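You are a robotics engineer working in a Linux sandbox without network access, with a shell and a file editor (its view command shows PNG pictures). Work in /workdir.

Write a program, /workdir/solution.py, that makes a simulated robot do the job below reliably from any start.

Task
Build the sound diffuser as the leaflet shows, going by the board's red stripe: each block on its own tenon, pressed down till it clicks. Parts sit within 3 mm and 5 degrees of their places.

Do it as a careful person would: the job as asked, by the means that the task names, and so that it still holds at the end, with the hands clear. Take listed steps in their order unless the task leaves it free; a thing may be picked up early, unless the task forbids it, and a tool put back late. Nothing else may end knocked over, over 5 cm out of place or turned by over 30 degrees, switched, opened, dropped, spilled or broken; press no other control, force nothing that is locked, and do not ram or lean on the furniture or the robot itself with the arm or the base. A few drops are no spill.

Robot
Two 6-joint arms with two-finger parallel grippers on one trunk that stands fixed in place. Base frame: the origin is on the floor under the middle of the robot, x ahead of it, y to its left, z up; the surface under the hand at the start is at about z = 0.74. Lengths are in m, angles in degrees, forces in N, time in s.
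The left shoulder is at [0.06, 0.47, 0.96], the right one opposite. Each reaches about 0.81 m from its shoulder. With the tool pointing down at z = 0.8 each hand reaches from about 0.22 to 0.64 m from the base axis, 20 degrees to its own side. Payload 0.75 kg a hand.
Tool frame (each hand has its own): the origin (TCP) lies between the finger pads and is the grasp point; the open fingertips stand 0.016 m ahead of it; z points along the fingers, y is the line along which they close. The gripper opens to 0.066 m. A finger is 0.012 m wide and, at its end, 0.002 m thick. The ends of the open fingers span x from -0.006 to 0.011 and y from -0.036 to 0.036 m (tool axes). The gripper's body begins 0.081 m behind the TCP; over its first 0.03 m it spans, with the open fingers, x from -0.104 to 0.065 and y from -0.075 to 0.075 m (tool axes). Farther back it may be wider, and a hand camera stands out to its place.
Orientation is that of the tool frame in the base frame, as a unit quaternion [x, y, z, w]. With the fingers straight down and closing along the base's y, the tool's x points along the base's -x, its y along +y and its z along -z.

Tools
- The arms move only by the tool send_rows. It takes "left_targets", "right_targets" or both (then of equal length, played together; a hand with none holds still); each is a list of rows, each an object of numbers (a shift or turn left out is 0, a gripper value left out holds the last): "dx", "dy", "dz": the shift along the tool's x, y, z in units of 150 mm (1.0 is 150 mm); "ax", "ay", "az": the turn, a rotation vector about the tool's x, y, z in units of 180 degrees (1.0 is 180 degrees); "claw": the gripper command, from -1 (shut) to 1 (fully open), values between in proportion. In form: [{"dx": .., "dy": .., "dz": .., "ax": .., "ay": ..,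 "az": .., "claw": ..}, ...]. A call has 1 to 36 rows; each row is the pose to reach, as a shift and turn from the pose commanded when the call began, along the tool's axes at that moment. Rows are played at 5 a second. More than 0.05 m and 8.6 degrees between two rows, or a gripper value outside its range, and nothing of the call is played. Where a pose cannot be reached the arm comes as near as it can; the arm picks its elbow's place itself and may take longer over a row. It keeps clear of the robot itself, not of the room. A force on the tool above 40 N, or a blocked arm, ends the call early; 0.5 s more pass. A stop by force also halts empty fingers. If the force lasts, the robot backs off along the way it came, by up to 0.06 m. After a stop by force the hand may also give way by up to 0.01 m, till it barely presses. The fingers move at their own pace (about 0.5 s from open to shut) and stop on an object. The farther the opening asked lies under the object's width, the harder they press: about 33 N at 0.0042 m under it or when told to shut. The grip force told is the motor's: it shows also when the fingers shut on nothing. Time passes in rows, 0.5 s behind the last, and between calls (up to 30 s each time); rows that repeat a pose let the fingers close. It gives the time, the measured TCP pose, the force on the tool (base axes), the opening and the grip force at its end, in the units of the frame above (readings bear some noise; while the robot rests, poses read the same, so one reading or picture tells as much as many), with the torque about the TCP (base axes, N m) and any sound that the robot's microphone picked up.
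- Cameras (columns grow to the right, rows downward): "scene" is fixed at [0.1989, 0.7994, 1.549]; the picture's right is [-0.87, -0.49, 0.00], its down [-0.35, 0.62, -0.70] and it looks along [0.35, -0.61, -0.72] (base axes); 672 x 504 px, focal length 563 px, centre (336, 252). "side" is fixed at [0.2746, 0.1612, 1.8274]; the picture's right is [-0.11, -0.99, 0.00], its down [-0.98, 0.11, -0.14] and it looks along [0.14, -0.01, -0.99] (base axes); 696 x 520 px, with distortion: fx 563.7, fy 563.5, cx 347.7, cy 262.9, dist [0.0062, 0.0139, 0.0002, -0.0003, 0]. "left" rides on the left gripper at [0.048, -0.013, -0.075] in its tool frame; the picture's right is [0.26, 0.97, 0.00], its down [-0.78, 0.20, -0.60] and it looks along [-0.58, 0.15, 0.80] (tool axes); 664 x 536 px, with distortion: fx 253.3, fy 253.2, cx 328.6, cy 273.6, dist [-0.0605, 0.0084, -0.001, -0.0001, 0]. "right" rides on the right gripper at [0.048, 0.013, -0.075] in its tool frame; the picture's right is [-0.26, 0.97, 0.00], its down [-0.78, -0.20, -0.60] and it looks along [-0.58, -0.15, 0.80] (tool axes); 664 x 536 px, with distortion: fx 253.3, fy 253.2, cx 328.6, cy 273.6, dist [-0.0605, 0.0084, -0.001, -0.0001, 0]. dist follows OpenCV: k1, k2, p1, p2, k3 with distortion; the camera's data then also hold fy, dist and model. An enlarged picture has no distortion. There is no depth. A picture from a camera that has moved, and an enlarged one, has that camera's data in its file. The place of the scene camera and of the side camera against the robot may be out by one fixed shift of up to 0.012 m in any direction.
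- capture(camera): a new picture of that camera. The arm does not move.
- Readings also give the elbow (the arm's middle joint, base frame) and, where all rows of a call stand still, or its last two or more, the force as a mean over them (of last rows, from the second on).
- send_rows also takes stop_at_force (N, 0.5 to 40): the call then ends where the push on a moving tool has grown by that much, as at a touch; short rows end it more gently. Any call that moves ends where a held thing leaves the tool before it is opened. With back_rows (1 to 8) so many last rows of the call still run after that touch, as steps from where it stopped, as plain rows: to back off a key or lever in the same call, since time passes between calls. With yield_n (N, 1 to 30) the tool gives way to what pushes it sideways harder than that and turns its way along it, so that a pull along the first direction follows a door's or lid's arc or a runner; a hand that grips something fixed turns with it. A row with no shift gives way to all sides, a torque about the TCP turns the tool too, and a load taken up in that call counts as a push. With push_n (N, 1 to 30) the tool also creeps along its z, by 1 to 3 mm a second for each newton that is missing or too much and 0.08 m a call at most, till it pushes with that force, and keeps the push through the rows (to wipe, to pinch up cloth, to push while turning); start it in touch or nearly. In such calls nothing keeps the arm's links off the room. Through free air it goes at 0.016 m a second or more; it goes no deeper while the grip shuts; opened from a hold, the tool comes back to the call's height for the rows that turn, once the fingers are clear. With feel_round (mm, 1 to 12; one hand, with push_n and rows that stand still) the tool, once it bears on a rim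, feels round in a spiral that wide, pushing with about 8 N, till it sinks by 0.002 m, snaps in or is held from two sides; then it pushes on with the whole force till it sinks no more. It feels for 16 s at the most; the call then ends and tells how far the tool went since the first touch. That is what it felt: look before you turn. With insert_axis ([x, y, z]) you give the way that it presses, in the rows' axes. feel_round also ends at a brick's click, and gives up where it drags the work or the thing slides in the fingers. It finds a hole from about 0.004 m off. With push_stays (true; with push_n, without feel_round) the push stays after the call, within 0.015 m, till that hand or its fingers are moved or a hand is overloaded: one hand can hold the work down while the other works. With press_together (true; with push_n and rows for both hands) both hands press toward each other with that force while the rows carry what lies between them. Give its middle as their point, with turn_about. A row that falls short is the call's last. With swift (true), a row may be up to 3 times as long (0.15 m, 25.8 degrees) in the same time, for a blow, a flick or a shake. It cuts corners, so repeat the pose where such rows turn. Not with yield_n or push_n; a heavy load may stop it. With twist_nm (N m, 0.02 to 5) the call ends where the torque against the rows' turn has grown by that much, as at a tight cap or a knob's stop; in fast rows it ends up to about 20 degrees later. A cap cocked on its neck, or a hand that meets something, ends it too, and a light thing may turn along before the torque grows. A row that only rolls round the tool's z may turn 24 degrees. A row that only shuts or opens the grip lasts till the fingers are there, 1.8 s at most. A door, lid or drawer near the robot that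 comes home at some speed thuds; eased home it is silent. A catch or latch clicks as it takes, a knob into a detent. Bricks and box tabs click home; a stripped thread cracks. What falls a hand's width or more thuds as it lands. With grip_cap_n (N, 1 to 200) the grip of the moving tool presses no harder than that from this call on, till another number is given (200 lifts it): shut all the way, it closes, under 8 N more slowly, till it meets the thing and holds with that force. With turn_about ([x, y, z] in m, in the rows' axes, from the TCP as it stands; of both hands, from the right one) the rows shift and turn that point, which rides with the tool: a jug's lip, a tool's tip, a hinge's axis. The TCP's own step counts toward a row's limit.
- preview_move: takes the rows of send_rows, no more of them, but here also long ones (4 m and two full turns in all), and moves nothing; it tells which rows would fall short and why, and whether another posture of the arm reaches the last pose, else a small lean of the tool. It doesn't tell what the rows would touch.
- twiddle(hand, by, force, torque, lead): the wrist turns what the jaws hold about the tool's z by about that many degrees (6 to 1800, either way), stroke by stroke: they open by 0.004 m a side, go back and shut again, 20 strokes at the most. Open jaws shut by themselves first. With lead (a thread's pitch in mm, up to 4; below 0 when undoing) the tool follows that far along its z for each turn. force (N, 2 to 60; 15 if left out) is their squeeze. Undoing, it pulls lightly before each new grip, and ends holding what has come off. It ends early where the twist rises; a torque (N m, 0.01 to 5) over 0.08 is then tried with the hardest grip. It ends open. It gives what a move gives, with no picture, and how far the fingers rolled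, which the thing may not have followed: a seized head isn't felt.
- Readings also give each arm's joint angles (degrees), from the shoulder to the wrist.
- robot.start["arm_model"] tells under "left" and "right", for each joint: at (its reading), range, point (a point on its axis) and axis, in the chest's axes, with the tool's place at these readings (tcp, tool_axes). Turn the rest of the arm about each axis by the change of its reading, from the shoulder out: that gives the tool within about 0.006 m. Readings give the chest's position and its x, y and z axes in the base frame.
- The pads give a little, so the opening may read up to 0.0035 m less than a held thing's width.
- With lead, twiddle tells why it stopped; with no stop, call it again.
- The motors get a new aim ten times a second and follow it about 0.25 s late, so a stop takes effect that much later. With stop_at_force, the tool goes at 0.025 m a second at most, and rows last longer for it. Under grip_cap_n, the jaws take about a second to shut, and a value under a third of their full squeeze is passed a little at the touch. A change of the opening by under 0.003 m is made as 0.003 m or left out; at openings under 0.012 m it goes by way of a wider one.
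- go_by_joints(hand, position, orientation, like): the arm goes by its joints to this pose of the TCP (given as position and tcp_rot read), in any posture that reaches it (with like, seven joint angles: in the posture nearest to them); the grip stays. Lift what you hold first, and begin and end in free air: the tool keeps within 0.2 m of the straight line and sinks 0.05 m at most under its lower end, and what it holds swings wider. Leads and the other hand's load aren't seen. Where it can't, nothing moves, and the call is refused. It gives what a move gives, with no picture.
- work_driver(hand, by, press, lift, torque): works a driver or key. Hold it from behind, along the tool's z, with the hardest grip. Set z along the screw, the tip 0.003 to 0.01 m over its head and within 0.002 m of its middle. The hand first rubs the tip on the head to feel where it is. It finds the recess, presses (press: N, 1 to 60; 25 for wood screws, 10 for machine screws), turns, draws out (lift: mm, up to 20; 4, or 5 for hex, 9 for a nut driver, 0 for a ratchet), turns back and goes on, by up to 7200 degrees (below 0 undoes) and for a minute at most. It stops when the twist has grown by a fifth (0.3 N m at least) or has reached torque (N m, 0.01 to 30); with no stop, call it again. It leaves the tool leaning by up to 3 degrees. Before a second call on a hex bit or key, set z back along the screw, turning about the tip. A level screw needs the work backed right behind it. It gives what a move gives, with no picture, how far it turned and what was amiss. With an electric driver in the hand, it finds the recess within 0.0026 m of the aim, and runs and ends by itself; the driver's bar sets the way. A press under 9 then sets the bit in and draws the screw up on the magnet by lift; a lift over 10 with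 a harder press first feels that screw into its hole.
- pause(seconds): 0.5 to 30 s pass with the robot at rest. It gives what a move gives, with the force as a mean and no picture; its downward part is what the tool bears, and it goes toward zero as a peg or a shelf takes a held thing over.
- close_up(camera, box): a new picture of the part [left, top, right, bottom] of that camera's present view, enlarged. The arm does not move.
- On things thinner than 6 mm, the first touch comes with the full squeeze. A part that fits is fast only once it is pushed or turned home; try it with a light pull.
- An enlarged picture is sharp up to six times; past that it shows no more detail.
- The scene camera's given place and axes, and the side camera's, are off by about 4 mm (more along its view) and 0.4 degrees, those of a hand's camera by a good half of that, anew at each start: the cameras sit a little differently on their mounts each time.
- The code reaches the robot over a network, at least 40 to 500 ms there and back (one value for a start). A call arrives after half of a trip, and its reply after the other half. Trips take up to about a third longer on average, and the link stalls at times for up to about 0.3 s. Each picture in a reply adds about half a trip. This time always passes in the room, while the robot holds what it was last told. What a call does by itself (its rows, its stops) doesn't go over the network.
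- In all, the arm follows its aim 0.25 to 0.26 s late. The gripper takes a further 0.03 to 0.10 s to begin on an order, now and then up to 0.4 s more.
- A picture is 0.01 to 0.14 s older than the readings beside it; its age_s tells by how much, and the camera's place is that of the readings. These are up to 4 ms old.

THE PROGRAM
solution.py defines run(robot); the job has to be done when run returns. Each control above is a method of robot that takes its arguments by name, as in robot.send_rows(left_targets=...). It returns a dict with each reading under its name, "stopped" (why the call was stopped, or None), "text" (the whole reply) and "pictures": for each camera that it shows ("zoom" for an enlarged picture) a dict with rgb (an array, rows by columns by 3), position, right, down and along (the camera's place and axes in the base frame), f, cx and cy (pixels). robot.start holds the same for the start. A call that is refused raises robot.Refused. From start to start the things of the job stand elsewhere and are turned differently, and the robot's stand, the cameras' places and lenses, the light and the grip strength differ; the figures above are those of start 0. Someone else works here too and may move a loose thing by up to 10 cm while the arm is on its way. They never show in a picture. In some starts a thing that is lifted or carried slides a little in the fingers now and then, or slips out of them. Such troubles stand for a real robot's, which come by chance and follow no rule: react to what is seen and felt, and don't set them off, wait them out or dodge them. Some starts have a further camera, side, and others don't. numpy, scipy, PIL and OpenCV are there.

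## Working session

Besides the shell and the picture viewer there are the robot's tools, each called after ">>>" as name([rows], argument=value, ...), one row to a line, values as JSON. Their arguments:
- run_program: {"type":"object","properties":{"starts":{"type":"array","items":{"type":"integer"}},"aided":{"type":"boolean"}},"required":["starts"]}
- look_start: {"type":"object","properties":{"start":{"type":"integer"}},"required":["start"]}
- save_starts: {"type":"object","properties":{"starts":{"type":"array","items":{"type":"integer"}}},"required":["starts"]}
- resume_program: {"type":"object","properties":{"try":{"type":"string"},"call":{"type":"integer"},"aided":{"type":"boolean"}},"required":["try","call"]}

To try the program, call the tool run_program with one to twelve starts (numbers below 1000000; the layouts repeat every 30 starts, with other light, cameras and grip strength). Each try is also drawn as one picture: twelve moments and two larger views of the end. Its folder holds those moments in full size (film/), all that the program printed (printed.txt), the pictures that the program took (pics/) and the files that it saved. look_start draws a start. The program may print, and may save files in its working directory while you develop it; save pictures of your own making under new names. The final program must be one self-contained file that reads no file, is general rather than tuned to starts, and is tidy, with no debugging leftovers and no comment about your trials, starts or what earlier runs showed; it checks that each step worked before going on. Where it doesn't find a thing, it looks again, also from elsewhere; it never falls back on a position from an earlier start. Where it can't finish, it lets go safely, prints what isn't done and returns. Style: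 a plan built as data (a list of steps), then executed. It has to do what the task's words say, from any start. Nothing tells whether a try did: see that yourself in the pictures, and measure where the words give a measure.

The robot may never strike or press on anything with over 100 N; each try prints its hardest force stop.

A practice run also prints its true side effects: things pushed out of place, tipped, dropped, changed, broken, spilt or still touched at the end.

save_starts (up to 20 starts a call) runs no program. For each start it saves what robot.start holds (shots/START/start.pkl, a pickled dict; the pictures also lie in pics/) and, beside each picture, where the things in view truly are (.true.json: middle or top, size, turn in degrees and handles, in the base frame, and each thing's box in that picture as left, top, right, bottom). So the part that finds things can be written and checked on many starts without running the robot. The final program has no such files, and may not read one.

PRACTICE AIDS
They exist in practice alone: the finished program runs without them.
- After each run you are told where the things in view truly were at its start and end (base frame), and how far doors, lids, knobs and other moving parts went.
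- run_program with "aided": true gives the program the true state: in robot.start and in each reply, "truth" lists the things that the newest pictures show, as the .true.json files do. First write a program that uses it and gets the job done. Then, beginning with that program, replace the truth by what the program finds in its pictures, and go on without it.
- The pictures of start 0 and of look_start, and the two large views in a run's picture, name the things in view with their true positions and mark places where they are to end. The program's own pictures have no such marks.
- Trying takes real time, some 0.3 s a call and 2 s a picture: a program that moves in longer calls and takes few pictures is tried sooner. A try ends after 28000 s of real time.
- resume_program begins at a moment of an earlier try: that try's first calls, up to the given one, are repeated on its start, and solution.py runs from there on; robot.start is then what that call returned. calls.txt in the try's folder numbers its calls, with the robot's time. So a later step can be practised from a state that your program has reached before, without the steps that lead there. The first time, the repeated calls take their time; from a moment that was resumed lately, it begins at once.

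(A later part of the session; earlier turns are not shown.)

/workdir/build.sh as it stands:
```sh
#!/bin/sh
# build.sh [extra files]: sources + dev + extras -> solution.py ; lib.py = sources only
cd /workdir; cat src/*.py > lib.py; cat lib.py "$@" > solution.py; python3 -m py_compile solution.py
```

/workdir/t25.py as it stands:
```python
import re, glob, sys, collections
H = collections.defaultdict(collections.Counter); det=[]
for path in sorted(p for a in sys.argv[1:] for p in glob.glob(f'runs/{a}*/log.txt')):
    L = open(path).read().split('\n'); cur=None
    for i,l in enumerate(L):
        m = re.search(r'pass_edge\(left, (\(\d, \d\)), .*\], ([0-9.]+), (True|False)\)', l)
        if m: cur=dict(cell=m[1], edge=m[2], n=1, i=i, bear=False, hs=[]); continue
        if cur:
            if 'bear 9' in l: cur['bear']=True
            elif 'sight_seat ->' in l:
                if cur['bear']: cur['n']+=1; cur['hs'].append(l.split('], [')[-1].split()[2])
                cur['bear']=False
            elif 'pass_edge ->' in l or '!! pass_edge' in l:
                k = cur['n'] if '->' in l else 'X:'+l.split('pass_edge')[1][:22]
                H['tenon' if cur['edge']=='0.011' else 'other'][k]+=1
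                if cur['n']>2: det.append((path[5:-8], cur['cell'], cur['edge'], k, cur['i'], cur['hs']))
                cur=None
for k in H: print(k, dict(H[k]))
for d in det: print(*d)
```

```bash
cd /workdir && grep -v "find_blocks -> ()\|follow_b\|note_blocks\|sight_seat\|gauge" runs/037_start170/log.txt | awk '/dislodge\(/{d=1} /check_board/{d=0} d||!/move [lr] /' | cut -c1-170 | head -70
```

```text
 fit_block((4, 1)) #435 t0
  !! fit_block no teal block is in sight
 recover() #435 t0
  check_board() #436 t626
  take_stock([0.376, 0.308, 0.857]) #438 t630
   scrutinise([0.376, 0.308, 0.77]) #440 t632
     find_stray -> (<teal [0.193, 0.127, 0.768] tilt88 m0.81 e0.0>, 0.1662) cpu5.9
  clear_board() #446 t644
  draw_board() #446 t644
   check_board() #446 t644
 fit_block((4, 1)) #448 t653
  peer_at_ends(<teal [0.193, 0.127, 0.768] tilt88 m0.81 e0.0>) #448 t653
    plan_move -> (<G right skew0 cost3.7>, [[280.0, 30.0, 764.0] y-135.0 t0.0]) 
   plan_move -> (<G left skew0 cost5.4>, [[300.0, 30.0, 757.5] y45.0 t90.0]) 
  pick(<teal [0.193, 0.127, 0.768] tilt88 m0.81 e0.0>, <G left skew0 cost5.4>) #483 t758
   !! pick the teal block is not where it was
  !! fit_block the teal block is not where it was
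 recover() #487 t770
  check_board() #488 t772
  take_stock([0.211, 0.129, 0.848]) #490 t777
     find_blocks -> (<teal [0.198, 0.126, 0.757] tilt90 m0.52 e0.0>) 
  clear_board() #492 t780
  draw_board() #492 t780
   check_board() #492 t780
 fit_block((4, 1)) #494 t782
  peer_at_ends(<teal [0.198, 0.126, 0.758] tilt90 m0.52 e0.0>) #494 t782
  make_room((<teal [0.201, 0.127, 0.758] tilt90 m0.76 e0.6>)) #509 t809
   make_room -> False 
  dislodge((<teal [0.201, 0.127, 0.758] tilt90 m0.76 e0.6>)) #509 t809
    plan_shove -> (left, [[214.1, 126.9, 787.5] y180.0 t180.0], [[84.9, -49.0, 0.0] y0.0 t0.0]) cpu1.8
   move r [[300.0, -470.0, 999.9] y180.0 t180.0] off[0.0, -1.0, -1.1, -0.4, 0.0, -0.1] F[-9.0, 2.0, -6.0] w64.8 #510
   move l [[214.1, 126.9, 846.9] y-180.0 t180.0] off[-0.1, 0.1, -0.3, 0.0, 0.2, 0.2] F[-5.0, 12.0, 3.0] w65.9 #511
   move l [[214.1, 126.9, 812.5] y180.0 t180.0] off[-0.2, 0.8, -0.6, 0.0, 0.1, 0.0] F[1.0, -2.0, 6.0] w65.9 #512
   move l [[298.9, 77.9, 787.5] y180.0 t180.0] off[0.2, -0.5, 0.6, -0.2, 0.0, 0.1] F[-10.0, 14.0, 3.0] w0.0 #514
   move l [[299.2, 77.4, 838.1] y-179.9 t179.8] off[0.2, -1.0, -0.6, -0.0, 0.2, 0.0] F[-1.0, 0.0, -9.0] w0.0 #515
   check_board() #515 t826
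   take_stock([0.286, 0.078, 0.758]) #519 t831
      find_blocks -> (<teal [0.214, 0.116, 0.758] tilt90 m0.98 e0.0>) 
   dislodge -> True 
  peer_at_ends(<teal [0.214, 0.116, 0.758] tilt90 m0.98 e0.0>) #521 t834
  make_room((<teal [0.213, 0.114, 0.758] tilt90 m0.99 e0.5>)) #523 t837
   make_room -> False 
  dislodge((<teal [0.213, 0.114, 0.758] tilt90 m0.99 e0.5>)) #523 t837
    plan_shove -> (left, [[224.4, 110.8, 787.5] y120.0 t180.0], [[84.9, -49.0, 0.0] y0.0 t0.0]) cpu2.7
   move l [[224.4, 110.8, 876.0] y120.0 t180.0] off[-0.2, -0.2, 0.7, -0.3, -0.0, 0.1] F[-7.0, 14.0, -1.0] w65.9 #524
   move l [[224.4, 110.8, 866.0] y120.0 t180.0] off[-0.0, -0.1, 0.8, -0.0, 0.0, 0.0] F[1.0, -2.0, 7.0] w65.9 #525
   move l [[309.3, 61.8, 787.5] y120.0 t180.0] off[0.6, 0.4, -0.6, 0.1, 0.1, 0.1] F[-6.0, 10.0, 4.0] w0.0 #527
   move l [[309.9, 62.2, 836.9] y120.1 t179.8] off[0.3, -0.6, 0.5, 0.0, 0.2, -0.1] F[-1.0, 1.0, -9.0] w0.0 #528
   check_board() #528 t853
      find_blocks -> (<teal [0.275, 0.074, 0.755] tilt90 m0.91 e0.0>) 
   take_stock([0.298, 0.065, 0.758]) #532 t857
   dislodge -> True 
  peer_at_ends(<teal [0.277, 0.075, 0.758] tilt90 m0.95 e0.0>) #534 t860
   plan_move -> (<G left skew0 cost14.6>, [[260.0, 10.0, 764.0] y-150.0 t0.0]) 
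  pick(<teal [0.277, 0.075, 0.758] tilt90 m0.97 e0.5>, <G left skew0 cost14.6>) #536 t863
   pick -> True 
  put_down(left, [[260.0, 10.0, 764.0] y-150.0 t0.0]) #545 t876
  pick(<teal [0.26, 0.01, 0.764] tilt0 m0.84 e0.5>, <G left skew0 cost0.0>) #551 t888
   pick -> True 
  seat_block((4, 1)) #561 t902
   pass_edge(left, (4, 1), [[0.0, 0.0, 0.0] y-90.0 t0.0], 0.024, True) #562 t904
    pass_edge -> [[297.7, 273.9, 810.5] y82.7 t179.5] 
   pass_edge(left, (4, 1), [[0.0, 0.0, 0.0] y-90.0 t0.0], 0.011, False) #567 t909
    pass_edge -> [[297.8, 274.1, 810.2] y82.7 t179.5] 
  press_home((4, 1)) #574 t916
   bear 8 F [-1.0, 2.0, 13.0] z 825.1
   HEARD snap #579
   bear 12 F [7.0, -4.0, 16.0] z 824.2
 END 581 calls 923.3 s; real 124 cpu 27
```

```bash
cd /workdir && python3 t25.py 036; r=036_start168; n=$(grep -n "!! pass_edge the block does not go" runs/$r/log.txt | head -1 | cut -d: -f1); s=$(head -$n runs/$r/log.txt | grep -n "seat_block(" | tail -1 | cut -d: -f1); sed -n "$((s-14)),$((n+60))p" runs/$r/log.txt | grep -v "follow_board\|pass_edge ->\|bear 9\|find_blocks -> ()\|note_bl" | cut -c1-140 | awk 'NR<42 || /gauge|!!|sight_seat|pick|pass_edge/' | head -75; ./build.sh dev.py old/exp_inject.py; rm -rf runs/00* runs/01*
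```

```text
tenon {1: 194, 5: 2, 2: 20, 4: 2}
other {1: 260, 'X: the block does not go': 1}
036_start160 (1, 2) 0.011 5 647 ['-17.29', '-18.04', '-18.6', '-18.5']
036_start162 (2, 4) 0.011 4 962 ['-19.88', '-19.33', '-20.98']
036_start166 (3, 2) 0.011 5 1102 ['-19.09', '-19.82', '-18.94', '-19.02']
036_start168 (3, 1) 0.024 X: the block does not go 727 ['-30.44', '-30.42', '-31.01', '-31.91', '-32.82', '-31.5', '-30.11']
036_start168 (2, 4) 0.011 4 1084 ['-17.46', '-17.92', '-17.15']
   move r [[340.5, 50.8, 838.5] y-120.0 t155.0] off[1.0, 0.9, 0.0, -0.4, 0.2, -0.1] F[10.0, 19.0, -6.0] w34.2 #537
    gauge -> [[15.8, 0.2, 32.1] y177.4 t153.9] before0.00 sup0.85 fits1 
   move r [[340.3, 49.9, 821.8] y-122.4 t153.9] off[0.5, -2.2, -3.5, -0.4, 0.1, -0.2] F[3.0, 3.0, 5.0] w34.2 #539
   move r [[340.3, 49.9, 807.8] y-122.4 t153.9] off[1.3, 0.6, 4.1, 0.2, -0.3, 0.1] F[-3.0, -6.0, 8.0] w34.2 #540
   move r [[340.3, 49.9, 841.8] y-122.4 t153.9] off[0.6, 0.1, 3.0, 0.3, -0.3, -0.1] F[-1.0, -1.0, -8.0] w65.2 #542
  pick(<orange [0.34, 0.05, 0.776] tilt0 m0.85 e2.3>, <G left skew0 cost0.0>) #542 t861
   move r [[299.9, -470.0, 1000.0] y180.0 t180.0] off[0.2, 1.5, 0.0, -0.2, -0.3, 0.1] F[1.0, 1.0, -7.0] w65.2 #543
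   move l [[342.6, 48.5, 883.0] y150.0 t180.0] off[-0.3, -1.0, -1.6, -0.2, 0.1, -0.1] F[-9.0, 16.0, 0.0] w65.9 #544
   move l [[345.9, 47.6, 840.4] y149.6 t179.7] off[-0.2, 1.2, -0.1, 0.0, 0.1, 0.0] F[1.0, -2.0, 5.0] w65.9 #547
   move l [[346.6, 47.7, 811.7] y149.5 t179.9] off[-1.3, 1.9, -1.7, 0.4, 0.3, 0.2] F[-5.0, 8.0, 4.0] w65.9 #550
   move l [[345.7, 49.2, 849.7] y149.7 t179.7] off[0.0, 0.1, -1.6, 0.3, 0.2, 0.2] F[1.0, -1.0, -9.0] w34.0 #552
   pick -> True 
  seat_block((3, 1)) #552 t879
   move l [[326.1, 265.8, 903.3] y91.6 t180.0] off[0.4, -1.4, -0.6, 0.3, 0.2, 0.2] F[10.0, -10.0, -3.0] w34.0 #553
   pass_edge(left, (3, 1), [[0.0, 0.0, 0.0] y90.0 t0.0], 0.048, True) #553 t883
      gauge -> [[1.2, -0.5, 34.5] y91.1 t177.8] before0.00 sup0.75 fits27 
     sight_seat -> ([[325.0, 264.5, 831.5] y92.6 t178.0], [  0.64  -1.03 -70.94  -0.53  -2.24   0.78]) 
    move l [[325.0, 264.5, 889.5] y92.6 t178.0] off[-0.4, 1.2, -0.3, 0.1, -0.0, 0.1] F[8.0, -6.0, 0.0] w34.0 #555
      gauge -> [[1.2, -0.5, 34.5] y91.1 t177.8] before0.75 sup0.76 fits1 
     sight_seat -> ([[325.1, 264.2, 831.6] y92.7 t178.1], [  0.07  -1.87 -57.36  -0.18   0.12  -0.13]) 
    move l [[325.1, 264.2, 883.6] y92.7 t178.1] off[-1.2, -0.1, -0.9, 0.1, 0.3, 0.2] F[0.0, -0.0, 6.0] w34.0 #557
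    move l [[325.6, 264.2, 874.6] y92.7 t178.1] off[0.4, 1.0, -1.1, 0.1, -0.1, -0.0] F[-0.0, 1.0, 4.0] w34.0 #558
   pass_edge(left, (3, 1), [[0.0, 0.0, 0.0] y90.0 t0.0], 0.024, False) #558 t889
      gauge -> [[1.2, -0.5, 34.5] y91.1 t177.8] before0.75 sup0.75 fits1 
     sight_seat -> ([[325.1, 264.5, 831.5] y92.7 t178.1], [ -1.35  -1.15 -41.4   -0.12   0.09  -0.06]) 
    move l [[325.1, 264.5, 859.5] y92.7 t178.1] off[0.6, 0.3, -0.9, 0.1, 0.1, 0.2] F[1.0, 0.0, 6.0] w34.0 #560
    move l [[324.9, 264.4, 850.5] y92.7 t178.1] off[0.6, -0.1, 4.1, 0.1, -0.2, 0.3] F[-2.0, 1.0, 20.0] w34.0 #561
    move l [[325.1, 264.5, 861.8] y92.7 t178.1] off[-0.3, -0.8, 0.4, 0.0, -0.2, 0.1] F[1.0, -0.0, -12.0] w34.1 #568
      gauge -> [[1.2, -0.5, 34.5] y91.1 t177.8] before0.59 sup0.66 fits27 
     sight_seat -> ([[325.3, 264.5, 831.6] y92.7 t178.1], [ -0.08   0.43 -30.44  -0.1    0.19  -0.14]) 
    move l [[325.1, 264.3, 859.6] y92.7 t178.1] off[-1.2, 0.3, -1.2, 0.1, 0.0, -0.0] F[1.0, 0.0, 5.0] w34.1 #570
    move l [[325.7, 264.3, 850.6] y92.7 t178.1] off[-0.6, -0.2, 2.9, -0.0, -0.2, 0.1] F[-4.0, 1.0, 18.0] w34.1 #571
    move l [[325.3, 264.5, 861.7] y92.7 t178.1] off[1.6, -0.4, 0.3, 0.1, -0.1, 0.2] F[-1.0, -2.0, -10.0] w34.1 #574
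      gauge -> [[1.2, -0.5, 34.5] y91.1 t177.8] before0.54 sup0.60 fits27 
     sight_seat -> ([[325.4, 264.5, 831.6] y92.7 t178.1], [ -2.64  -0.39 -30.42  -0.1    0.11  -0.16]) 
    move l [[325.7, 265.8, 859.6] y92.7 t178.1] off[1.1, -0.7, 0.9, -0.2, -0.4, 0.0] F[10.0, -9.0, -5.0] w34.1 #576
    move l [[325.1, 266.1, 850.6] y92.7 t178.1] off[1.1, -0.7, 2.8, -0.2, -0.3, 0.1] F[-0.0, 1.0, 15.0] w34.1 #577
    move l [[325.4, 264.5, 861.7] y92.7 t178.1] off[0.1, 0.9, -0.9, 0.1, -0.1, -0.0] F[0.0, -1.0, -12.0] w34.1 #580
      gauge -> [[1.7, -1.3, 32.6] y91.4 t177.4] before0.52 sup0.66 fits1 
     sight_seat -> ([[325.9, 263.5, 829.7] y93.0 t177.7], [  0.08  -1.39 -31.01   0.53  -0.29   0.26]) 
    move l [[325.8, 262.2, 857.7] y93.0 t177.7] off[0.5, 0.4, -1.7, 0.0, -0.1, 0.1] F[-7.0, 7.0, 3.0] w34.1 #582
      gauge -> [[1.7, -1.3, 32.6] y91.4 t177.4] before0.61 sup0.59 fits1 
     sight_seat -> ([[325.8, 263.7, 829.7] y93.0 t177.7], [ -2.06  -0.23 -31.91   0.05  -0.07  -0.34]) 
      gauge -> [[1.7, -1.3, 32.6] y91.4 t177.4] before0.63 sup0.62 fits1 
     sight_seat -> ([[325.9, 263.5, 829.6] y92.9 t177.7], [ -0.84   0.51 -32.82  -0.03   0.18  -0.21]) 
      gauge -> [[1.7, -1.3, 32.6] y91.4 t177.4] before0.60 sup0.58 fits1 
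     sight_seat -> ([[326.0, 263.6, 829.9] y93.0 t177.7], [ -2.     0.18 -31.5   -0.04   0.03  -0.11]) 
      gauge -> [[1.7, -1.3, 32.6] y91.4 t177.4] before0.62 sup0.62 fits1 
     sight_seat -> ([[326.0, 263.5, 829.7] y92.9 t177.7], [ -0.59   0.24 -30.11  -0.01  -0.    -0.28]) 
    !! pass_edge the block does not go down into its place
   !! seat_block the block does not go down into its place
  !! fit_block the block does not go down into its place
   gauge -> [[1.7, -1.3, 32.6] y91.4 t177.4] before0.61 sup0.59 fits1 
    gauge -> [[1.7, -1.3, 32.6] y91.4 t177.4] before0.54 sup0.60 fits1 
  pick(<orange [0.345, 0.414, 0.776] tilt0 m0.91 e1.7>, <G left skew0 cost0.0>) #630 t983
   pick -> True 
   pass_edge(left, (3, 1), [[0.0, 0.0, 0.0] y180.0 t0.0], 0.048, True) #640 t998
      gauge -> [[3.5, -0.1, 37.0] y90.8 t179.5] before0.00 sup0.81 fits1 
     sight_seat -> ([[329.0, 265.5, 834.3] y-177.6 t179.6], [  0.04  -1.2  -69.9    0.12  -0.62   0.84]) 
      gauge -> [[3.5, -0.1, 37.0] y90.8 t179.5] before0.79 sup0.78 fits1 
     sight_seat -> ([[328.9, 266.0, 834.4] y-177.7 t179.6], [ -0.39  -0.17 -57.95   0.14  -0.18   0.13]) 
   pass_edge(left, (3, 1), [[0.0, 0.0, 0.0] y180.0 t0.0], 0.024, False) #645 t1004
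      gauge -> [[3.5, -0.1, 37.0] y90.8 t179.5] before0.79 sup0.81 fits1 
     sight_seat -> ([[328.9, 266.1, 834.1] y-177.7 t179.7], [  0.06  -0.61 -43.21  -0.01  -0.09   0.03]) 
```

>>> run_program(starts=[180,181,183,184,185,186,187,188,189,203,204,205])

```text
start 180: the program ran to its end; ended at 1483 s after 1000 calls; force stops 0; side effects: none; picture: runs/038_start180/film.png
truly, at the start (base frame, m): diffuser board middle [0.535, 0.196, 0.756], turned -94.0 degrees; low block middle [0.462, 0.524, 0.756], turned -88.0 degrees; low block middle [0.47, -0.023, 0.756], turned -90.0 degrees; low block middle [0.465, 0.449, 0.756], turned -88.0 degrees; low block middle [0.353, -0.107, 0.752], turned -79.0 degrees; low block middle [0.468, 0.378, 0.756], turned -88.0 degrees; short block middle [0.455, -0.182, 0.761], turned 48.0 degrees; short block middle [0.529, 0.525, 0.768], turned -88.0 degrees; short block middle [0.537, -0.025, 0.768], turned -90.0 degrees; short block middle [0.532, 0.454, 0.768], turned -88.0 degrees; medium block middle [0.537, -0.094, 0.78], turned -90.0 degrees; medium block middle [0.535, 0.382, 0.78], turned -88.0 degrees; medium block middle [0.537, -0.167, 0.78], turned -90.0 degrees; medium block middle [0.596, 0.528, 0.78], turned -88.0 degrees; medium block middle [0.604, -0.025, 0.78], turned -90.0 degrees; tall block middle [0.599, 0.458, 0.792], turned -88.0 degrees
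truly, at the end (base frame, m): diffuser board middle [0.328, 0.204, 0.756], turned -94.0 degrees; low block middle [0.402, 0.124, 0.774], turned -94.0 degrees; low block middle [0.26, 0.209, 0.774], turned -94.0 degrees; low block middle [0.336, 0.24, 0.774], turned -94.0 degrees; low block middle [0.294, 0.169, 0.774], turned -94.0 degrees; low block middle [0.376, 0.274, 0.774], turned 176.0 degrees; short block middle [0.339, 0.277, 0.786], turned -4.0 degrees; short block middle [0.407, 0.198, 0.786], turned -94.0 degrees; short block middle [0.262, 0.245, 0.786], turned -4.0 degrees; short block middle [0.365, 0.127, 0.786], turned -94.0 degrees; medium block middle [0.331, 0.166, 0.798], turned -4.0 degrees; medium block middle [0.413, 0.272, 0.798], turned -95.0 degrees; medium block middle [0.299, 0.243, 0.798], turned 175.0 degrees; medium block middle [0.37, 0.201, 0.798], turned -95.0 degrees; medium block middle [0.254, 0.135, 0.798], turned -4.0 degrees; tall block middle [0.405, 0.161, 0.81], turned -4.0 degrees
fit the cream block in row 2, column 1: INJECTED drop
fit the cream block in row 2, column 1: INJECTED drop
fit the teal block in row 3, column 1: INJECTED drop
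fit the orange block in row 3, column 4: INJECTED drop
fit the orange block in row 4, column 2: INJECTED drop
All blocks are fitted and have clicked.

start 181: the program ran to its end; ended at 1474 s after 1032 calls; force stops 0; side effects: none; picture: runs/038_start181/film.png
truly, at the start (base frame, m): diffuser board middle [0.502, 0.136, 0.756], turned 179.0 degrees; low block middle [0.461, 0.479, 0.756], turned -89.0 degrees; low block middle [0.47, -0.073, 0.756], turned -90.0 degrees; low block middle [0.461, 0.405, 0.756], turned -89.0 degrees; low block middle [0.337, -0.173, 0.752], turned 173.0 degrees; low block middle [0.462, 0.333, 0.756], turned -89.0 degrees; short block middle [0.381, -0.258, 0.757], turned -92.0 degrees; short block middle [0.528, 0.479, 0.768], turned -89.0 degrees; short block middle [0.537, -0.075, 0.768], turned -90.0 degrees; short block middle [0.528, 0.408, 0.768], turned -89.0 degrees; medium block middle [0.537, -0.144, 0.78], turned -90.0 degrees; medium block middle [0.529, 0.336, 0.78], turned -89.0 degrees; medium block middle [0.537, -0.217, 0.78], turned -90.0 degrees; medium block middle [0.595, 0.479, 0.78], turned -89.0 degrees; medium block middle [0.604, -0.075, 0.78], turned -90.0 degrees; tall block middle [0.595, 0.409, 0.792], turned -89.0 degrees
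truly, at the end (base frame, m): diffuser board middle [0.307, 0.169, 0.756], turned 178.0 degrees; low block middle [0.23, 0.091, 0.774], turned 89.0 degrees; low block middle [0.309, 0.237, 0.774], turned -1.0 degrees; low block middle [0.379, 0.124, 0.774], turned -92.0 degrees; low block middle [0.271, 0.201, 0.774], turned -2.0 degrees; low block middle [0.344, 0.162, 0.774], turned -92.0 degrees; short block middle [0.381, 0.161, 0.786], turned -2.0 degrees; short block middle [0.304, 0.089, 0.786], turned 179.0 degrees; short block middle [0.346, 0.236, 0.786], turned -2.0 degrees; short block middle [0.232, 0.128, 0.786], turned 178.0 degrees; medium block middle [0.27, 0.164, 0.798], turned -92.0 degrees; medium block middle [0.378, 0.087, 0.798], turned 178.0 degrees; medium block middle [0.345, 0.199, 0.798], turned 0.0 degrees; medium block middle [0.306, 0.126, 0.798], turned 178.0 degrees; medium block middle [0.235, 0.239, 0.798], turned 0.0 degrees; tall block middle [0.267, 0.09, 0.81], turned -92.0 degrees
fit the cream block in row 4, column 4: INJECTED drop
fit the cream block in row 4, column 4: INJECTED drop
fit the cream block in row 4, column 4: INJECTED drop
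fit the cream block in row 4, column 4: INJECTED drop
fit the cream block in row 4, column 4: the cream block is not where it was
fit the teal block in row 3, column 1: INJECTED drop
All blocks are fitted and have clicked.

start 183: the program ran to its end; ended at 1264 s after 934 calls; force stops 0; side effects: none; picture: runs/038_start183/film.png
truly, at the start (base frame, m): diffuser board middle [0.562, 0.235, 0.756], turned 106.0 degrees; low block middle [0.451, 0.585, 0.756], turned -91.0 degrees; low block middle [0.457, 0.017, 0.756], turned -90.0 degrees; low block middle [0.449, 0.51, 0.756], turned -91.0 degrees; low block middle [0.383, -0.113, 0.752], turned 154.0 degrees; low block middle [0.448, 0.439, 0.756], turned -91.0 degrees; short block middle [0.458, -0.128, 0.768], turned -90.0 degrees; short block middle [0.518, 0.582, 0.768], turned -91.0 degrees; short block middle [0.524, 0.015, 0.768], turned -90.0 degrees; short block middle [0.516, 0.511, 0.768], turned -91.0 degrees; medium block middle [0.524, -0.054, 0.78], turned -90.0 degrees; medium block middle [0.515, 0.439, 0.78], turned -91.0 degrees; medium block middle [0.525, -0.127, 0.78], turned -90.0 degrees; medium block middle [0.585, 0.58, 0.78], turned -91.0 degrees; medium block middle [0.591, 0.015, 0.78], turned -90.0 degrees; tall block middle [0.583, 0.51, 0.792], turned -91.0 degrees
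truly, at the end (base frame, m): diffuser board middle [0.368, 0.23, 0.756], turned 108.0 degrees; low block middle [0.269, 0.276, 0.774], turned 108.0 degrees; low block middle [0.374, 0.193, 0.774], turned -72.0 degrees; low block middle [0.433, 0.251, 0.774], turned -72.0 degrees; low block middle [0.386, 0.275, 0.774], turned -163.0 degrees; low block middle [0.35, 0.146, 0.774], turned -72.0 degrees; short block middle [0.385, 0.158, 0.786], turned -72.0 degrees; short block middle [0.292, 0.206, 0.786], turned -162.0 degrees; short block middle [0.444, 0.215, 0.786], turned -162.0 degrees; short block middle [0.305, 0.287, 0.786], turned -73.0 degrees; medium block middle [0.409, 0.204, 0.798], turned -72.0 degrees; medium block middle [0.315, 0.135, 0.798], turned -162.0 degrees; medium block middle [0.351, 0.263, 0.798], turned -72.0 degrees; medium block middle [0.327, 0.217, 0.798], turned -73.0 degrees; medium block middle [0.41, 0.321, 0.798], turned 108.0 degrees; tall block middle [0.281, 0.241, 0.81], turned -162.0 degrees
fit the cream block in row 2, column 1: INJECTED drop
fit the teal block in row 5, column 2: INJECTED drop
fit the orange block in row 3, column 4: INJECTED drop
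fit the orange block in row 5, column 5: INJECTED drop
fit the black block in row 4, column 3: INJECTED drop
All blocks are fitted and have clicked.

start 184: the program ran to its end; ended at 1454 s after 745 calls; force stops 0; side effects: none; picture: runs/038_start184/film.png
truly, at the start (base frame, m): diffuser board middle [0.511, 0.171, 0.756], turned -90.0 degrees; low block middle [0.442, 0.506, 0.756], turned -85.0 degrees; low block middle [0.455, -0.016, 0.756], turned -88.0 degrees; low block middle [0.449, 0.432, 0.756], turned -85.0 degrees; low block middle [0.442, -0.107, 0.756], turned 91.0 degrees; low block middle [0.455, 0.361, 0.756], turned -85.0 degrees; short block middle [0.389, -0.14, 0.757], turned 112.0 degrees; short block middle [0.509, 0.511, 0.768], turned -85.0 degrees; short block middle [0.522, -0.015, 0.768], turned -88.0 degrees; short block middle [0.515, 0.44, 0.768], turned -85.0 degrees; medium block middle [0.524, -0.084, 0.78], turned -88.0 degrees; medium block middle [0.522, 0.368, 0.78], turned -85.0 degrees; medium block middle [0.527, -0.157, 0.78], turned -88.0 degrees; medium block middle [0.576, 0.516, 0.78], turned -85.0 degrees; medium block middle [0.589, -0.013, 0.78], turned -88.0 degrees; tall block middle [0.582, 0.446, 0.792], turned -85.0 degrees
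truly, at the end (base frame, m): diffuser board middle [0.336, 0.187, 0.756], turned -90.0 degrees; low block middle [0.416, 0.114, 0.774], turned 90.0 degrees; low block middle [0.305, 0.15, 0.774], turned -90.0 degrees; low block middle [0.43, 0.323, 0.765], turned 96.0 degrees; low block middle [0.378, 0.262, 0.774], turned -180.0 degrees; low block middle [0.341, 0.224, 0.774], turned -180.0 degrees; short block middle [0.389, -0.14, 0.757], turned 112.0 degrees; short block middle [0.509, 0.511, 0.768], turned -85.0 degrees; short block middle [0.522, -0.015, 0.768], turned -88.0 degrees; short block middle [0.515, 0.44, 0.768], turned -85.0 degrees; medium block middle [0.524, -0.084, 0.78], turned -88.0 degrees; medium block middle [0.527, 0.226, 0.776], turned -120.0 degrees; medium block middle [0.527, -0.157, 0.78], turned -88.0 degrees; medium block middle [0.576, 0.516, 0.78], turned -85.0 degrees; medium block middle [0.589, -0.013, 0.78], turned -88.0 degrees; tall block middle [0.582, 0.446, 0.792], turned -85.0 degrees
fit the cream block in row 1, column 5: INJECTED drop
fit the cream block in row 1, column 5: INJECTED drop
fit the cream block in row 5, column 3: no cream block is in sight
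fit the cream block in row 5, column 3: no cream block is in sight
fit the cream block in row 5, column 3: no cream block can be brought within reach
fit the cream block in row 5, column 3: no cream block can be brought within reach
fit the cream block in row 5, column 3: no cream block can be brought within reach
fit the cream block in row 5, column 3: no cream block can be brought within reach
fit the cream block in row 5, column 3: no cream block can be brought within reach
fit the cream block in row 5, column 3: no cream block can be brought within reach
Not done: fit the cream block in row 5, column 3; fit the teal block in row 1, column 3; fit the teal block in row 2, column 5; fit the teal block in row 3, column 1; fit the teal block in row 5, column 2; fit the orange block in row 1, column 1; fit the orange block in row 2, column 3; fit the orange block in row 3, column 4; fit the orange block in row 4, column 2; fit the orange block in row 5, column 5; fit the black block in row 1, column 4; fit the black block in row 2, column 2; fit the black block in row 3, column 5; fit the black block in row 4, column 3; fit the black block in row 5, column 1; check the finished diffuser

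start 185: the program ran to its end; ended at 1751 s after 1089 calls; force stops 0; side effects: none; picture: runs/038_start185/film.png
truly, at the start (base frame, m): diffuser board middle [0.557, 0.129, 0.756], turned -86.0 degrees; low block middle [0.449, 0.487, 0.756], turned -91.0 degrees; low block middle [0.47, -0.073, 0.756], turned -90.0 degrees; low block middle [0.448, 0.412, 0.756], turned -91.0 degrees; low block middle [0.336, -0.211, 0.752], turned 63.0 degrees; low block middle [0.447, 0.341, 0.756], turned -91.0 degrees; short block middle [0.264, -0.22, 0.757], turned -103.0 degrees; short block middle [0.516, 0.485, 0.768], turned -91.0 degrees; short block middle [0.537, -0.075, 0.768], turned -90.0 degrees; short block middle [0.515, 0.414, 0.768], turned -91.0 degrees; medium block middle [0.537, -0.144, 0.78], turned -90.0 degrees; medium block middle [0.514, 0.342, 0.78], turned -91.0 degrees; medium block middle [0.537, -0.217, 0.78], turned -90.0 degrees; medium block middle [0.583, 0.483, 0.78], turned -91.0 degrees; medium block middle [0.604, -0.075, 0.78], turned -90.0 degrees; tall block middle [0.582, 0.413, 0.792], turned -91.0 degrees
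truly, at the end (base frame, m): diffuser board middle [0.32, 0.164, 0.756], turned -85.0 degrees; low block middle [0.406, 0.097, 0.774], turned -84.0 degrees; low block middle [0.252, 0.158, 0.774], turned -85.0 degrees; low block middle [0.357, 0.241, 0.774], turned 95.0 degrees; low block middle [0.292, 0.124, 0.774], turned -175.0 degrees; low block middle [0.323, 0.201, 0.774], turned -175.0 degrees; short block middle [0.32, 0.238, 0.786], turned 95.0 degrees; short block middle [0.4, 0.171, 0.786], turned -176.0 degrees; short block middle [0.249, 0.195, 0.786], turned -85.0 degrees; short block middle [0.369, 0.094, 0.786], turned -85.0 degrees; medium block middle [0.286, 0.198, 0.798], turned -85.0 degrees; medium block middle [0.394, 0.244, 0.798], turned -85.0 degrees; medium block middle [0.329, 0.128, 0.798], turned 5.0 degrees; medium block middle [0.363, 0.168, 0.798], turned -175.0 degrees; medium block middle [0.259, 0.084, 0.798], turned 5.0 degrees; tall block middle [0.403, 0.134, 0.81], turned 95.0 degrees
fit the cream block in row 4, column 4: INJECTED drop
fit the teal block in row 3, column 1: INJECTED drop
fit the orange block in row 4, column 2: stopped in row 4 (left hand): the held thing left the tool; the commanded pose is now the measured one
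fit the orange block in row 4, column 2: INJECTED drop
fit the black block in row 1, column 4: stopped in row 4 (left hand): the held thing left the tool; the commanded pose is now the measured one
fit the black block in row 3, column 5: stopped in row 4 (left hand): the held thing left the tool; the commanded pose is now the measured one
fit the black block in row 3, column 5: stopped in row 4 (left hand): the held thing left the tool; the commanded pose is now the measured one
fit the black block in row 4, column 3: INJECTED drop
fit the black block in row 4, column 3: INJECTED drop
All blocks are fitted and have clicked.

start 186: the program ran to its end; ended at 2090 s after 1426 calls; force stops 0; side effects: none; picture: runs/038_start186/film.png
truly, at the start (base frame, m): diffuser board middle [0.57, 0.232, 0.756], turned 102.0 degrees; low block middle [0.469, 0.585, 0.756], turned -91.0 degrees; low block middle [0.47, 0.027, 0.756], turned -90.0 degrees; low block middle [0.469, 0.51, 0.756], turned -91.0 degrees; low block middle [0.47, -0.045, 0.756], turned -90.0 degrees; low block middle [0.468, 0.439, 0.756], turned -91.0 degrees; short block middle [0.304, -0.068, 0.757], turned -98.0 degrees; short block middle [0.536, 0.583, 0.768], turned -91.0 degrees; short block middle [0.537, 0.025, 0.768], turned -90.0 degrees; short block middle [0.536, 0.512, 0.768], turned -91.0 degrees; medium block middle [0.537, -0.044, 0.78], turned -90.0 degrees; medium block middle [0.535, 0.44, 0.78], turned -91.0 degrees; medium block middle [0.537, -0.117, 0.78], turned -90.0 degrees; medium block middle [0.603, 0.582, 0.78], turned -91.0 degrees; medium block middle [0.604, 0.025, 0.78], turned -90.0 degrees; tall block middle [0.603, 0.512, 0.792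], turned -91.0 degrees
truly, at the end (base frame, m): diffuser board middle [0.373, 0.232, 0.756], turned 103.0 degrees; low block middle [0.278, 0.286, 0.774], turned -77.0 degrees; low block middle [0.348, 0.15, 0.774], turned 103.0 degrees; low block middle [0.439, 0.247, 0.774], turned -77.0 degrees; low block middle [0.395, 0.275, 0.774], turned 13.0 degrees; low block middle [0.376, 0.194, 0.774], turned 103.0 degrees; short block middle [0.448, 0.211, 0.786], turned 13.0 degrees; short block middle [0.295, 0.213, 0.786], turned -168.0 degrees; short block middle [0.314, 0.294, 0.786], turned -77.0 degrees; short block middle [0.384, 0.158, 0.786], turned -167.0 degrees; medium block middle [0.422, 0.319, 0.798], turned 103.0 degrees; medium block middle [0.312, 0.141, 0.798], turned -167.0 degrees; medium block middle [0.412, 0.203, 0.798], turned -77.0 degrees; medium block middle [0.331, 0.222, 0.798], turned -167.0 degrees; medium block middle [0.359, 0.266, 0.798], turned 104.0 degrees; tall block middle [0.35, 0.302, 0.81], turned -77.0 degrees
fit the cream block in row 1, column 5: INJECTED drop
fit the cream block in row 1, column 5: INJECTED drop
fit the cream block in row 2, column 1: INJECTED drop
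fit the cream block in row 5, column 3: no cream block is in sight
fit the cream block in row 5, column 3: the teal block is not where it was
fit the cream block in row 5, column 3: the teal block is not where it was
fit the cream block in row 5, column 3: no cream block is in sight
fit the cream block in row 5, column 3: no cream block is in sight
fit the cream block in row 5, column 3: no cream block is in sight
fit the cream block in row 5, column 3: INJECTED drop
fit the teal block in row 5, column 2: stopped in row 4 (right hand): the held thing left the tool; the commanded pose is now the measured one
fit the orange block in row 2, column 3: INJECTED drop
fit the orange block in row 3, column 4: the block has not gone onto its tenon
All blocks are fitted and have clicked.

start 187: the program ran to its end; ended at 1410 s after 1082 calls; force stops 0; side effects: none; picture: runs/038_start187/film.png
truly, at the start (base frame, m): diffuser board middle [0.561, 0.319, 0.756], turned -84.0 degrees; low block middle [0.447, 0.687, 0.756], turned -93.0 degrees; low block middle [0.47, 0.127, 0.756], turned -90.0 degrees; low block middle [0.444, 0.612, 0.756], turned -93.0 degrees; low block middle [0.388, 0.028, 0.752], turned 143.0 degrees; low block middle [0.44, 0.541, 0.756], turned -93.0 degrees; short block middle [0.329, 0.043, 0.757], turned -93.0 degrees; short block middle [0.514, 0.682, 0.768], turned -93.0 degrees; short block middle [0.537, 0.125, 0.768], turned -90.0 degrees; short block middle [0.511, 0.611, 0.768], turned -93.0 degrees; medium block middle [0.537, 0.056, 0.78], turned -90.0 degrees; medium block middle [0.507, 0.539, 0.78], turned -93.0 degrees; medium block middle [0.537, -0.017, 0.78], turned -90.0 degrees; medium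 block middle [0.581, 0.678, 0.78], turned -93.0 degrees; medium block middle [0.604, 0.125, 0.78], turned -90.0 degrees; tall block middle [0.578, 0.608, 0.792], turned -93.0 degrees
truly, at the end (base frame, m): diffuser board middle [0.325, 0.292, 0.756], turned -85.0 degrees; low block middle [0.257, 0.286, 0.774], turned 4.0 degrees; low block middle [0.328, 0.33, 0.774], turned -175.0 degrees; low block middle [0.411, 0.226, 0.774], turned -85.0 degrees; low block middle [0.297, 0.253, 0.774], turned 94.0 degrees; low block middle [0.361, 0.37, 0.774], turned -85.0 degrees; short block middle [0.254, 0.323, 0.786], turned -85.0 degrees; short block middle [0.374, 0.223, 0.786], turned -175.0 degrees; short block middle [0.324, 0.367, 0.786], turned 5.0 degrees; short block middle [0.405, 0.3, 0.786], turned -175.0 degrees; medium block middle [0.398, 0.373, 0.798], turned 5.0 degrees; medium block middle [0.368, 0.296, 0.798], turned -85.0 degrees; medium block middle [0.291, 0.327, 0.798], turned -84.0 degrees; medium block middle [0.334, 0.256, 0.798], turned 5.0 degrees; medium block middle [0.264, 0.213, 0.798], turned 94.0 degrees; tall block middle [0.408, 0.263, 0.81], turned -175.0 degrees
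fit the cream block in row 5, column 3: INJECTED drop
fit the teal block in row 1, column 3: the teal block is not where it was
fit the orange block in row 1, column 1: INJECTED drop
fit the orange block in row 1, column 1: INJECTED drop
fit the orange block in row 2, column 3: INJECTED drop
fit the orange block in row 3, column 4: stopped in row 2 (left hand): the held thing left the tool; the commanded pose is now the measured one
All blocks are fitted and have clicked.

start 188: the program ran to its end; ended at 1357 s after 1014 calls; force stops 0; side effects: none; picture: runs/038_start188/film.png
truly, at the start (base frame, m): diffuser board middle [0.515, 0.218, 0.756], turned -93.0 degrees; low block middle [0.44, 0.557, 0.756], turned -91.0 degrees; low block middle [0.47, 0.027, 0.756], turned -90.0 degrees; low block middle [0.439, 0.483, 0.756], turned -91.0 degrees; low block middle [0.321, -0.062, 0.752], turned -123.0 degrees; low block middle [0.438, 0.411, 0.756], turned -91.0 degrees; short block middle [0.466, -0.14, 0.761], turned 4.0 degrees; short block middle [0.507, 0.555, 0.768], turned -91.0 degrees; short block middle [0.537, 0.025, 0.768], turned -90.0 degrees; short block middle [0.506, 0.484, 0.768], turned -91.0 degrees; medium block middle [0.537, -0.044, 0.78], turned -90.0 degrees; medium block middle [0.505, 0.412, 0.78], turned -91.0 degrees; medium block middle [0.537, -0.117, 0.78], turned -90.0 degrees; medium block middle [0.574, 0.554, 0.78], turned -91.0 degrees; medium block middle [0.604, 0.025, 0.78], turned -90.0 degrees; tall block middle [0.573, 0.484, 0.792], turned -91.0 degrees
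truly, at the end (base frame, m): diffuser board middle [0.363, 0.227, 0.756], turned -93.0 degrees; low block middle [0.439, 0.15, 0.774], turned -93.0 degrees; low block middle [0.33, 0.192, 0.774], turned -3.0 degrees; low block middle [0.409, 0.299, 0.774], turned -93.0 degrees; low block middle [0.295, 0.231, 0.774], turned 87.0 degrees; low block middle [0.37, 0.264, 0.774], turned 177.0 degrees; short block middle [0.402, 0.151, 0.786], turned 88.0 degrees; short block middle [0.297, 0.268, 0.786], turned 87.0 degrees; short block middle [0.372, 0.301, 0.786], turned 177.0 degrees; short block middle [0.442, 0.223, 0.786], turned 177.0 degrees; medium block middle [0.333, 0.266, 0.798], turned -91.0 degrees; medium block middle [0.446, 0.297, 0.798], turned -93.0 degrees; medium block middle [0.367, 0.19, 0.798], turned -3.0 degrees; medium block middle [0.406, 0.225, 0.798], turned -93.0 degrees; medium block middle [0.291, 0.157, 0.798], turned 86.0 degrees; tall block middle [0.407, 0.262, 0.81], turned -91.0 degrees
fit the cream block in row 4, column 4: INJECTED drop
fit the cream block in row 5, column 3: INJECTED drop
fit the teal block in row 1, column 3: INJECTED drop
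fit the teal block in row 3, column 1: INJECTED drop
fit the teal block in row 5, column 2: INJECTED drop
All blocks are fitted and have clicked.

start 189: the program ran to its end; ended at 1844 s after 1223 calls; force stops 0; side effects: none; picture: runs/038_start189/film.png
truly, at the start (base frame, m): diffuser board middle [0.559, 0.221, 0.756], turned 103.0 degrees; low block middle [0.441, 0.57, 0.756], turned -87.0 degrees; low block middle [0.47, 0.027, 0.756], turned -90.0 degrees; low block middle [0.445, 0.495, 0.756], turned -87.0 degrees; low block middle [0.47, -0.045, 0.756], turned -90.0 degrees; low block middle [0.449, 0.424, 0.756], turned -87.0 degrees; short block middle [0.282, -0.039, 0.757], turned -38.0 degrees; short block middle [0.508, 0.572, 0.768], turned -87.0 degrees; short block middle [0.537, 0.025, 0.768], turned -90.0 degrees; short block middle [0.512, 0.502, 0.768], turned -87.0 degrees; medium block middle [0.537, -0.044, 0.78], turned -90.0 degrees; medium block middle [0.516, 0.429, 0.78], turned -87.0 degrees; medium block middle [0.537, -0.117, 0.78], turned -90.0 degrees; medium block middle [0.575, 0.576, 0.78], turned -87.0 degrees; medium block middle [0.604, 0.025, 0.78], turned -90.0 degrees; tall block middle [0.579, 0.506, 0.792], turned -87.0 degrees
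truly, at the end (base frame, m): diffuser board middle [0.358, 0.226, 0.756], turned 105.0 degrees; low block middle [0.261, 0.276, 0.774], turned 105.0 degrees; low block middle [0.424, 0.243, 0.774], turned 105.0 degrees; low block middle [0.336, 0.143, 0.774], turned -165.0 degrees; low block middle [0.378, 0.269, 0.774], turned 106.0 degrees; low block middle [0.362, 0.188, 0.774], turned -165.0 degrees; short block middle [0.371, 0.153, 0.786], turned -75.0 degrees; short block middle [0.281, 0.205, 0.786], turned 105.0 degrees; short block middle [0.433, 0.208, 0.786], turned 105.0 degrees; short block middle [0.297, 0.286, 0.786], turned -74.0 degrees; medium block middle [0.398, 0.198, 0.798], turned -75.0 degrees; medium block middle [0.3, 0.133, 0.798], turned -165.0 degrees; medium block middle [0.343, 0.26, 0.798], turned 15.0 degrees; medium block middle [0.316, 0.214, 0.798], turned -75.0 degrees; medium block middle [0.404, 0.315, 0.798], turned -165.0 degrees; tall block middle [0.271, 0.24, 0.81], turned 105.0 degrees
fit the cream block in row 4, column 4: INJECTED drop
fit the cream block in row 4, column 4: INJECTED drop
fit the cream block in row 4, column 4: INJECTED drop
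fit the cream block in row 5, column 3: INJECTED drop
fit the teal block in row 1, column 3: INJECTED drop
All blocks are fitted and have clicked.

start 203: the program ran to its end; ended at 1376 s after 1035 calls; force stops 0; side effects: none; picture: runs/038_start203/film.png
truly, at the start (base frame, m): diffuser board middle [0.535, 0.128, 0.756], turned -102.0 degrees; low block middle [0.461, 0.485, 0.756], turned -92.0 degrees; low block middle [0.47, -0.073, 0.756], turned -90.0 degrees; low block middle [0.458, 0.41, 0.756], turned -92.0 degrees; low block middle [0.47, -0.145, 0.756], turned -90.0 degrees; low block middle [0.455, 0.339, 0.756], turned -92.0 degrees; short block middle [0.343, -0.189, 0.757], turned -14.0 degrees; short block middle [0.528, 0.48, 0.768], turned -92.0 degrees; short block middle [0.537, -0.075, 0.768], turned -90.0 degrees; short block middle [0.525, 0.409, 0.768], turned -92.0 degrees; medium block middle [0.537, -0.144, 0.78], turned -90.0 degrees; medium block middle [0.522, 0.337, 0.78], turned -92.0 degrees; medium block middle [0.537, -0.217, 0.78], turned -90.0 degrees; medium block middle [0.595, 0.477, 0.78], turned -92.0 degrees; medium block middle [0.604, -0.075, 0.78], turned -90.0 degrees; tall block middle [0.592, 0.407, 0.792], turned -92.0 degrees
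truly, at the end (base frame, m): diffuser board middle [0.352, 0.175, 0.756], turned -102.0 degrees; low block middle [0.415, 0.086, 0.774], turned -101.0 degrees; low block middle [0.314, 0.145, 0.774], turned -102.0 degrees; low block middle [0.409, 0.238, 0.774], turned -101.0 degrees; low block middle [0.285, 0.188, 0.774], turned -102.0 degrees; low block middle [0.365, 0.21, 0.774], turned 168.0 degrees; short block middle [0.373, 0.246, 0.786], turned -12.0 degrees; short block middle [0.43, 0.158, 0.786], turned -102.0 degrees; short block middle [0.293, 0.225, 0.786], turned -102.0 degrees; short block middle [0.379, 0.093, 0.786], turned -102.0 degrees; medium block middle [0.35, 0.137, 0.798], turned -12.0 degrees; medium block middle [0.445, 0.231, 0.798], turned 79.0 degrees; medium block middle [0.27, 0.116, 0.798], turned -12.0 degrees; medium block middle [0.394, 0.166, 0.798], turned 78.0 degrees; medium block middle [0.329, 0.217, 0.798], turned 79.0 degrees; tall block middle [0.423, 0.122, 0.81], turned 168.0 degrees
fit the teal block in row 3, column 1: INJECTED drop
fit the orange block in row 1, column 1: INJECTED drop
fit the orange block in row 2, column 3: INJECTED drop
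fit the orange block in row 3, column 4: INJECTED drop
fit the orange block in row 3, column 4: INJECTED drop
fit the black block in row 2, column 2: stopped in row 5 (left hand): the held thing left the tool; the commanded pose is now the measured one
All blocks are fitted and have clicked.

start 204: the program ran to its end; ended at 1604 s after 1109 calls; force stops 0; side effects: none; picture: runs/038_start204/film.png
truly, at the start (base frame, m): diffuser board middle [0.545, 0.233, 0.756], turned -88.0 degrees; low block middle [0.459, 0.586, 0.756], turned -90.0 degrees; low block middle [0.47, 0.027, 0.756], turned -90.0 degrees; low block middle [0.459, 0.511, 0.756], turned -90.0 degrees; low block middle [0.466, -0.068, 0.756], turned 90.0 degrees; low block middle [0.458, 0.44, 0.756], turned -90.0 degrees; short block middle [0.332, -0.125, 0.757], turned -64.0 degrees; short block middle [0.526, 0.584, 0.768], turned -90.0 degrees; short block middle [0.537, 0.025, 0.768], turned -90.0 degrees; short block middle [0.526, 0.513, 0.768], turned -90.0 degrees; medium block middle [0.537, -0.044, 0.78], turned -90.0 degrees; medium block middle [0.525, 0.441, 0.78], turned -90.0 degrees; medium block middle [0.537, -0.117, 0.78], turned -90.0 degrees; medium block middle [0.593, 0.584, 0.78], turned -90.0 degrees; medium block middle [0.604, 0.025, 0.78], turned -90.0 degrees; tall block middle [0.593, 0.513, 0.792], turned -90.0 degrees
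truly, at the end (base frame, m): diffuser board middle [0.348, 0.225, 0.756], turned -87.0 degrees; low block middle [0.432, 0.155, 0.774], turned -87.0 degrees; low block middle [0.319, 0.187, 0.774], turned -87.0 degrees; low block middle [0.387, 0.301, 0.774], turned -87.0 degrees; low block middle [0.28, 0.222, 0.774], turned 93.0 degrees; low block middle [0.352, 0.262, 0.774], turned 93.0 degrees; short block middle [0.395, 0.153, 0.786], turned 3.0 degrees; short block middle [0.428, 0.229, 0.786], turned -87.0 degrees; short block middle [0.278, 0.258, 0.786], turned -177.0 degrees; short block middle [0.35, 0.299, 0.786], turned -86.0 degrees; medium block middle [0.315, 0.26, 0.798], turned 3.0 degrees; medium block middle [0.424, 0.303, 0.798], turned -88.0 degrees; medium block middle [0.356, 0.188, 0.798], turned 3.0 degrees; medium block middle [0.391, 0.227, 0.798], turned -176.0 degrees; medium block middle [0.284, 0.148, 0.798], turned 93.0 degrees; tall block middle [0.43, 0.192, 0.81], turned -177.0 degrees
fit the cream block in row 3, column 2: INJECTED drop
fit the cream block in row 3, column 2: the cream block is not where it was
fit the cream block in row 4, column 4: INJECTED drop
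fit the teal block in row 2, column 5: INJECTED drop
fit the teal block in row 2, column 5: INJECTED drop
fit the teal block in row 3, column 1: INJECTED drop
fit the orange block in row 4, column 2: the block has not gone onto its tenon
All blocks are fitted and have clicked.

start 205: the program ran to its end; ended at 1478 s after 1109 calls; force stops 0; side effects: none; picture: runs/038_start205/film.png
truly, at the start (base frame, m): diffuser board middle [0.52, 0.121, 0.756], turned -178.0 degrees; low block middle [0.453, 0.455, 0.756], turned -89.0 degrees; low block middle [0.47, -0.073, 0.756], turned -90.0 degrees; low block middle [0.454, 0.38, 0.756], turned -89.0 degrees; low block middle [0.47, -0.145, 0.756], turned -90.0 degrees; low block middle [0.455, 0.309, 0.756], turned -89.0 degrees; short block middle [0.309, -0.178, 0.757], turned 76.0 degrees; short block middle [0.52, 0.454, 0.768], turned -89.0 degrees; short block middle [0.537, -0.075, 0.768], turned -90.0 degrees; short block middle [0.521, 0.383, 0.768], turned -89.0 degrees; medium block middle [0.537, -0.144, 0.78], turned -90.0 degrees; medium block middle [0.522, 0.311, 0.78], turned -89.0 degrees; medium block middle [0.537, -0.217, 0.78], turned -90.0 degrees; medium block middle [0.587, 0.455, 0.78], turned -89.0 degrees; medium block middle [0.604, -0.075, 0.78], turned -90.0 degrees; tall block middle [0.588, 0.384, 0.792], turned -89.0 degrees
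truly, at the end (base frame, m): diffuser board middle [0.312, 0.138, 0.756], turned -178.0 degrees; low block middle [0.349, 0.134, 0.774], turned -87.0 degrees; low block middle [0.274, 0.168, 0.774], turned -178.0 degrees; low block middle [0.388, 0.098, 0.774], turned -88.0 degrees; low block middle [0.31, 0.206, 0.774], turned 2.0 degrees; low block middle [0.241, 0.056, 0.774], turned 92.0 degrees; short block middle [0.386, 0.135, 0.786], turned 92.0 degrees; short block middle [0.315, 0.058, 0.786], turned -179.0 degrees; short block middle [0.347, 0.208, 0.786], turned 92.0 degrees; short block middle [0.24, 0.093, 0.786], turned 92.0 degrees; medium block middle [0.275, 0.131, 0.798], turned -88.0 degrees; medium block middle [0.389, 0.061, 0.798], turned -178.0 degrees; medium block middle [0.348, 0.171, 0.798], turned 1.0 degrees; medium block middle [0.314, 0.095, 0.798], turned -177.0 degrees; medium block middle [0.236, 0.204, 0.798], turned 92.0 degrees; tall block middle [0.278, 0.057, 0.81], turned -88.0 degrees
fit the cream block in row 1, column 5: INJECTED drop
fit the teal block in row 3, column 1: INJECTED drop
fit the teal block in row 3, column 1: INJECTED drop
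fit the black block in row 4, column 3: INJECTED drop
fit the black block in row 4, column 3: INJECTED drop
All blocks are fitted and have clicked.
```

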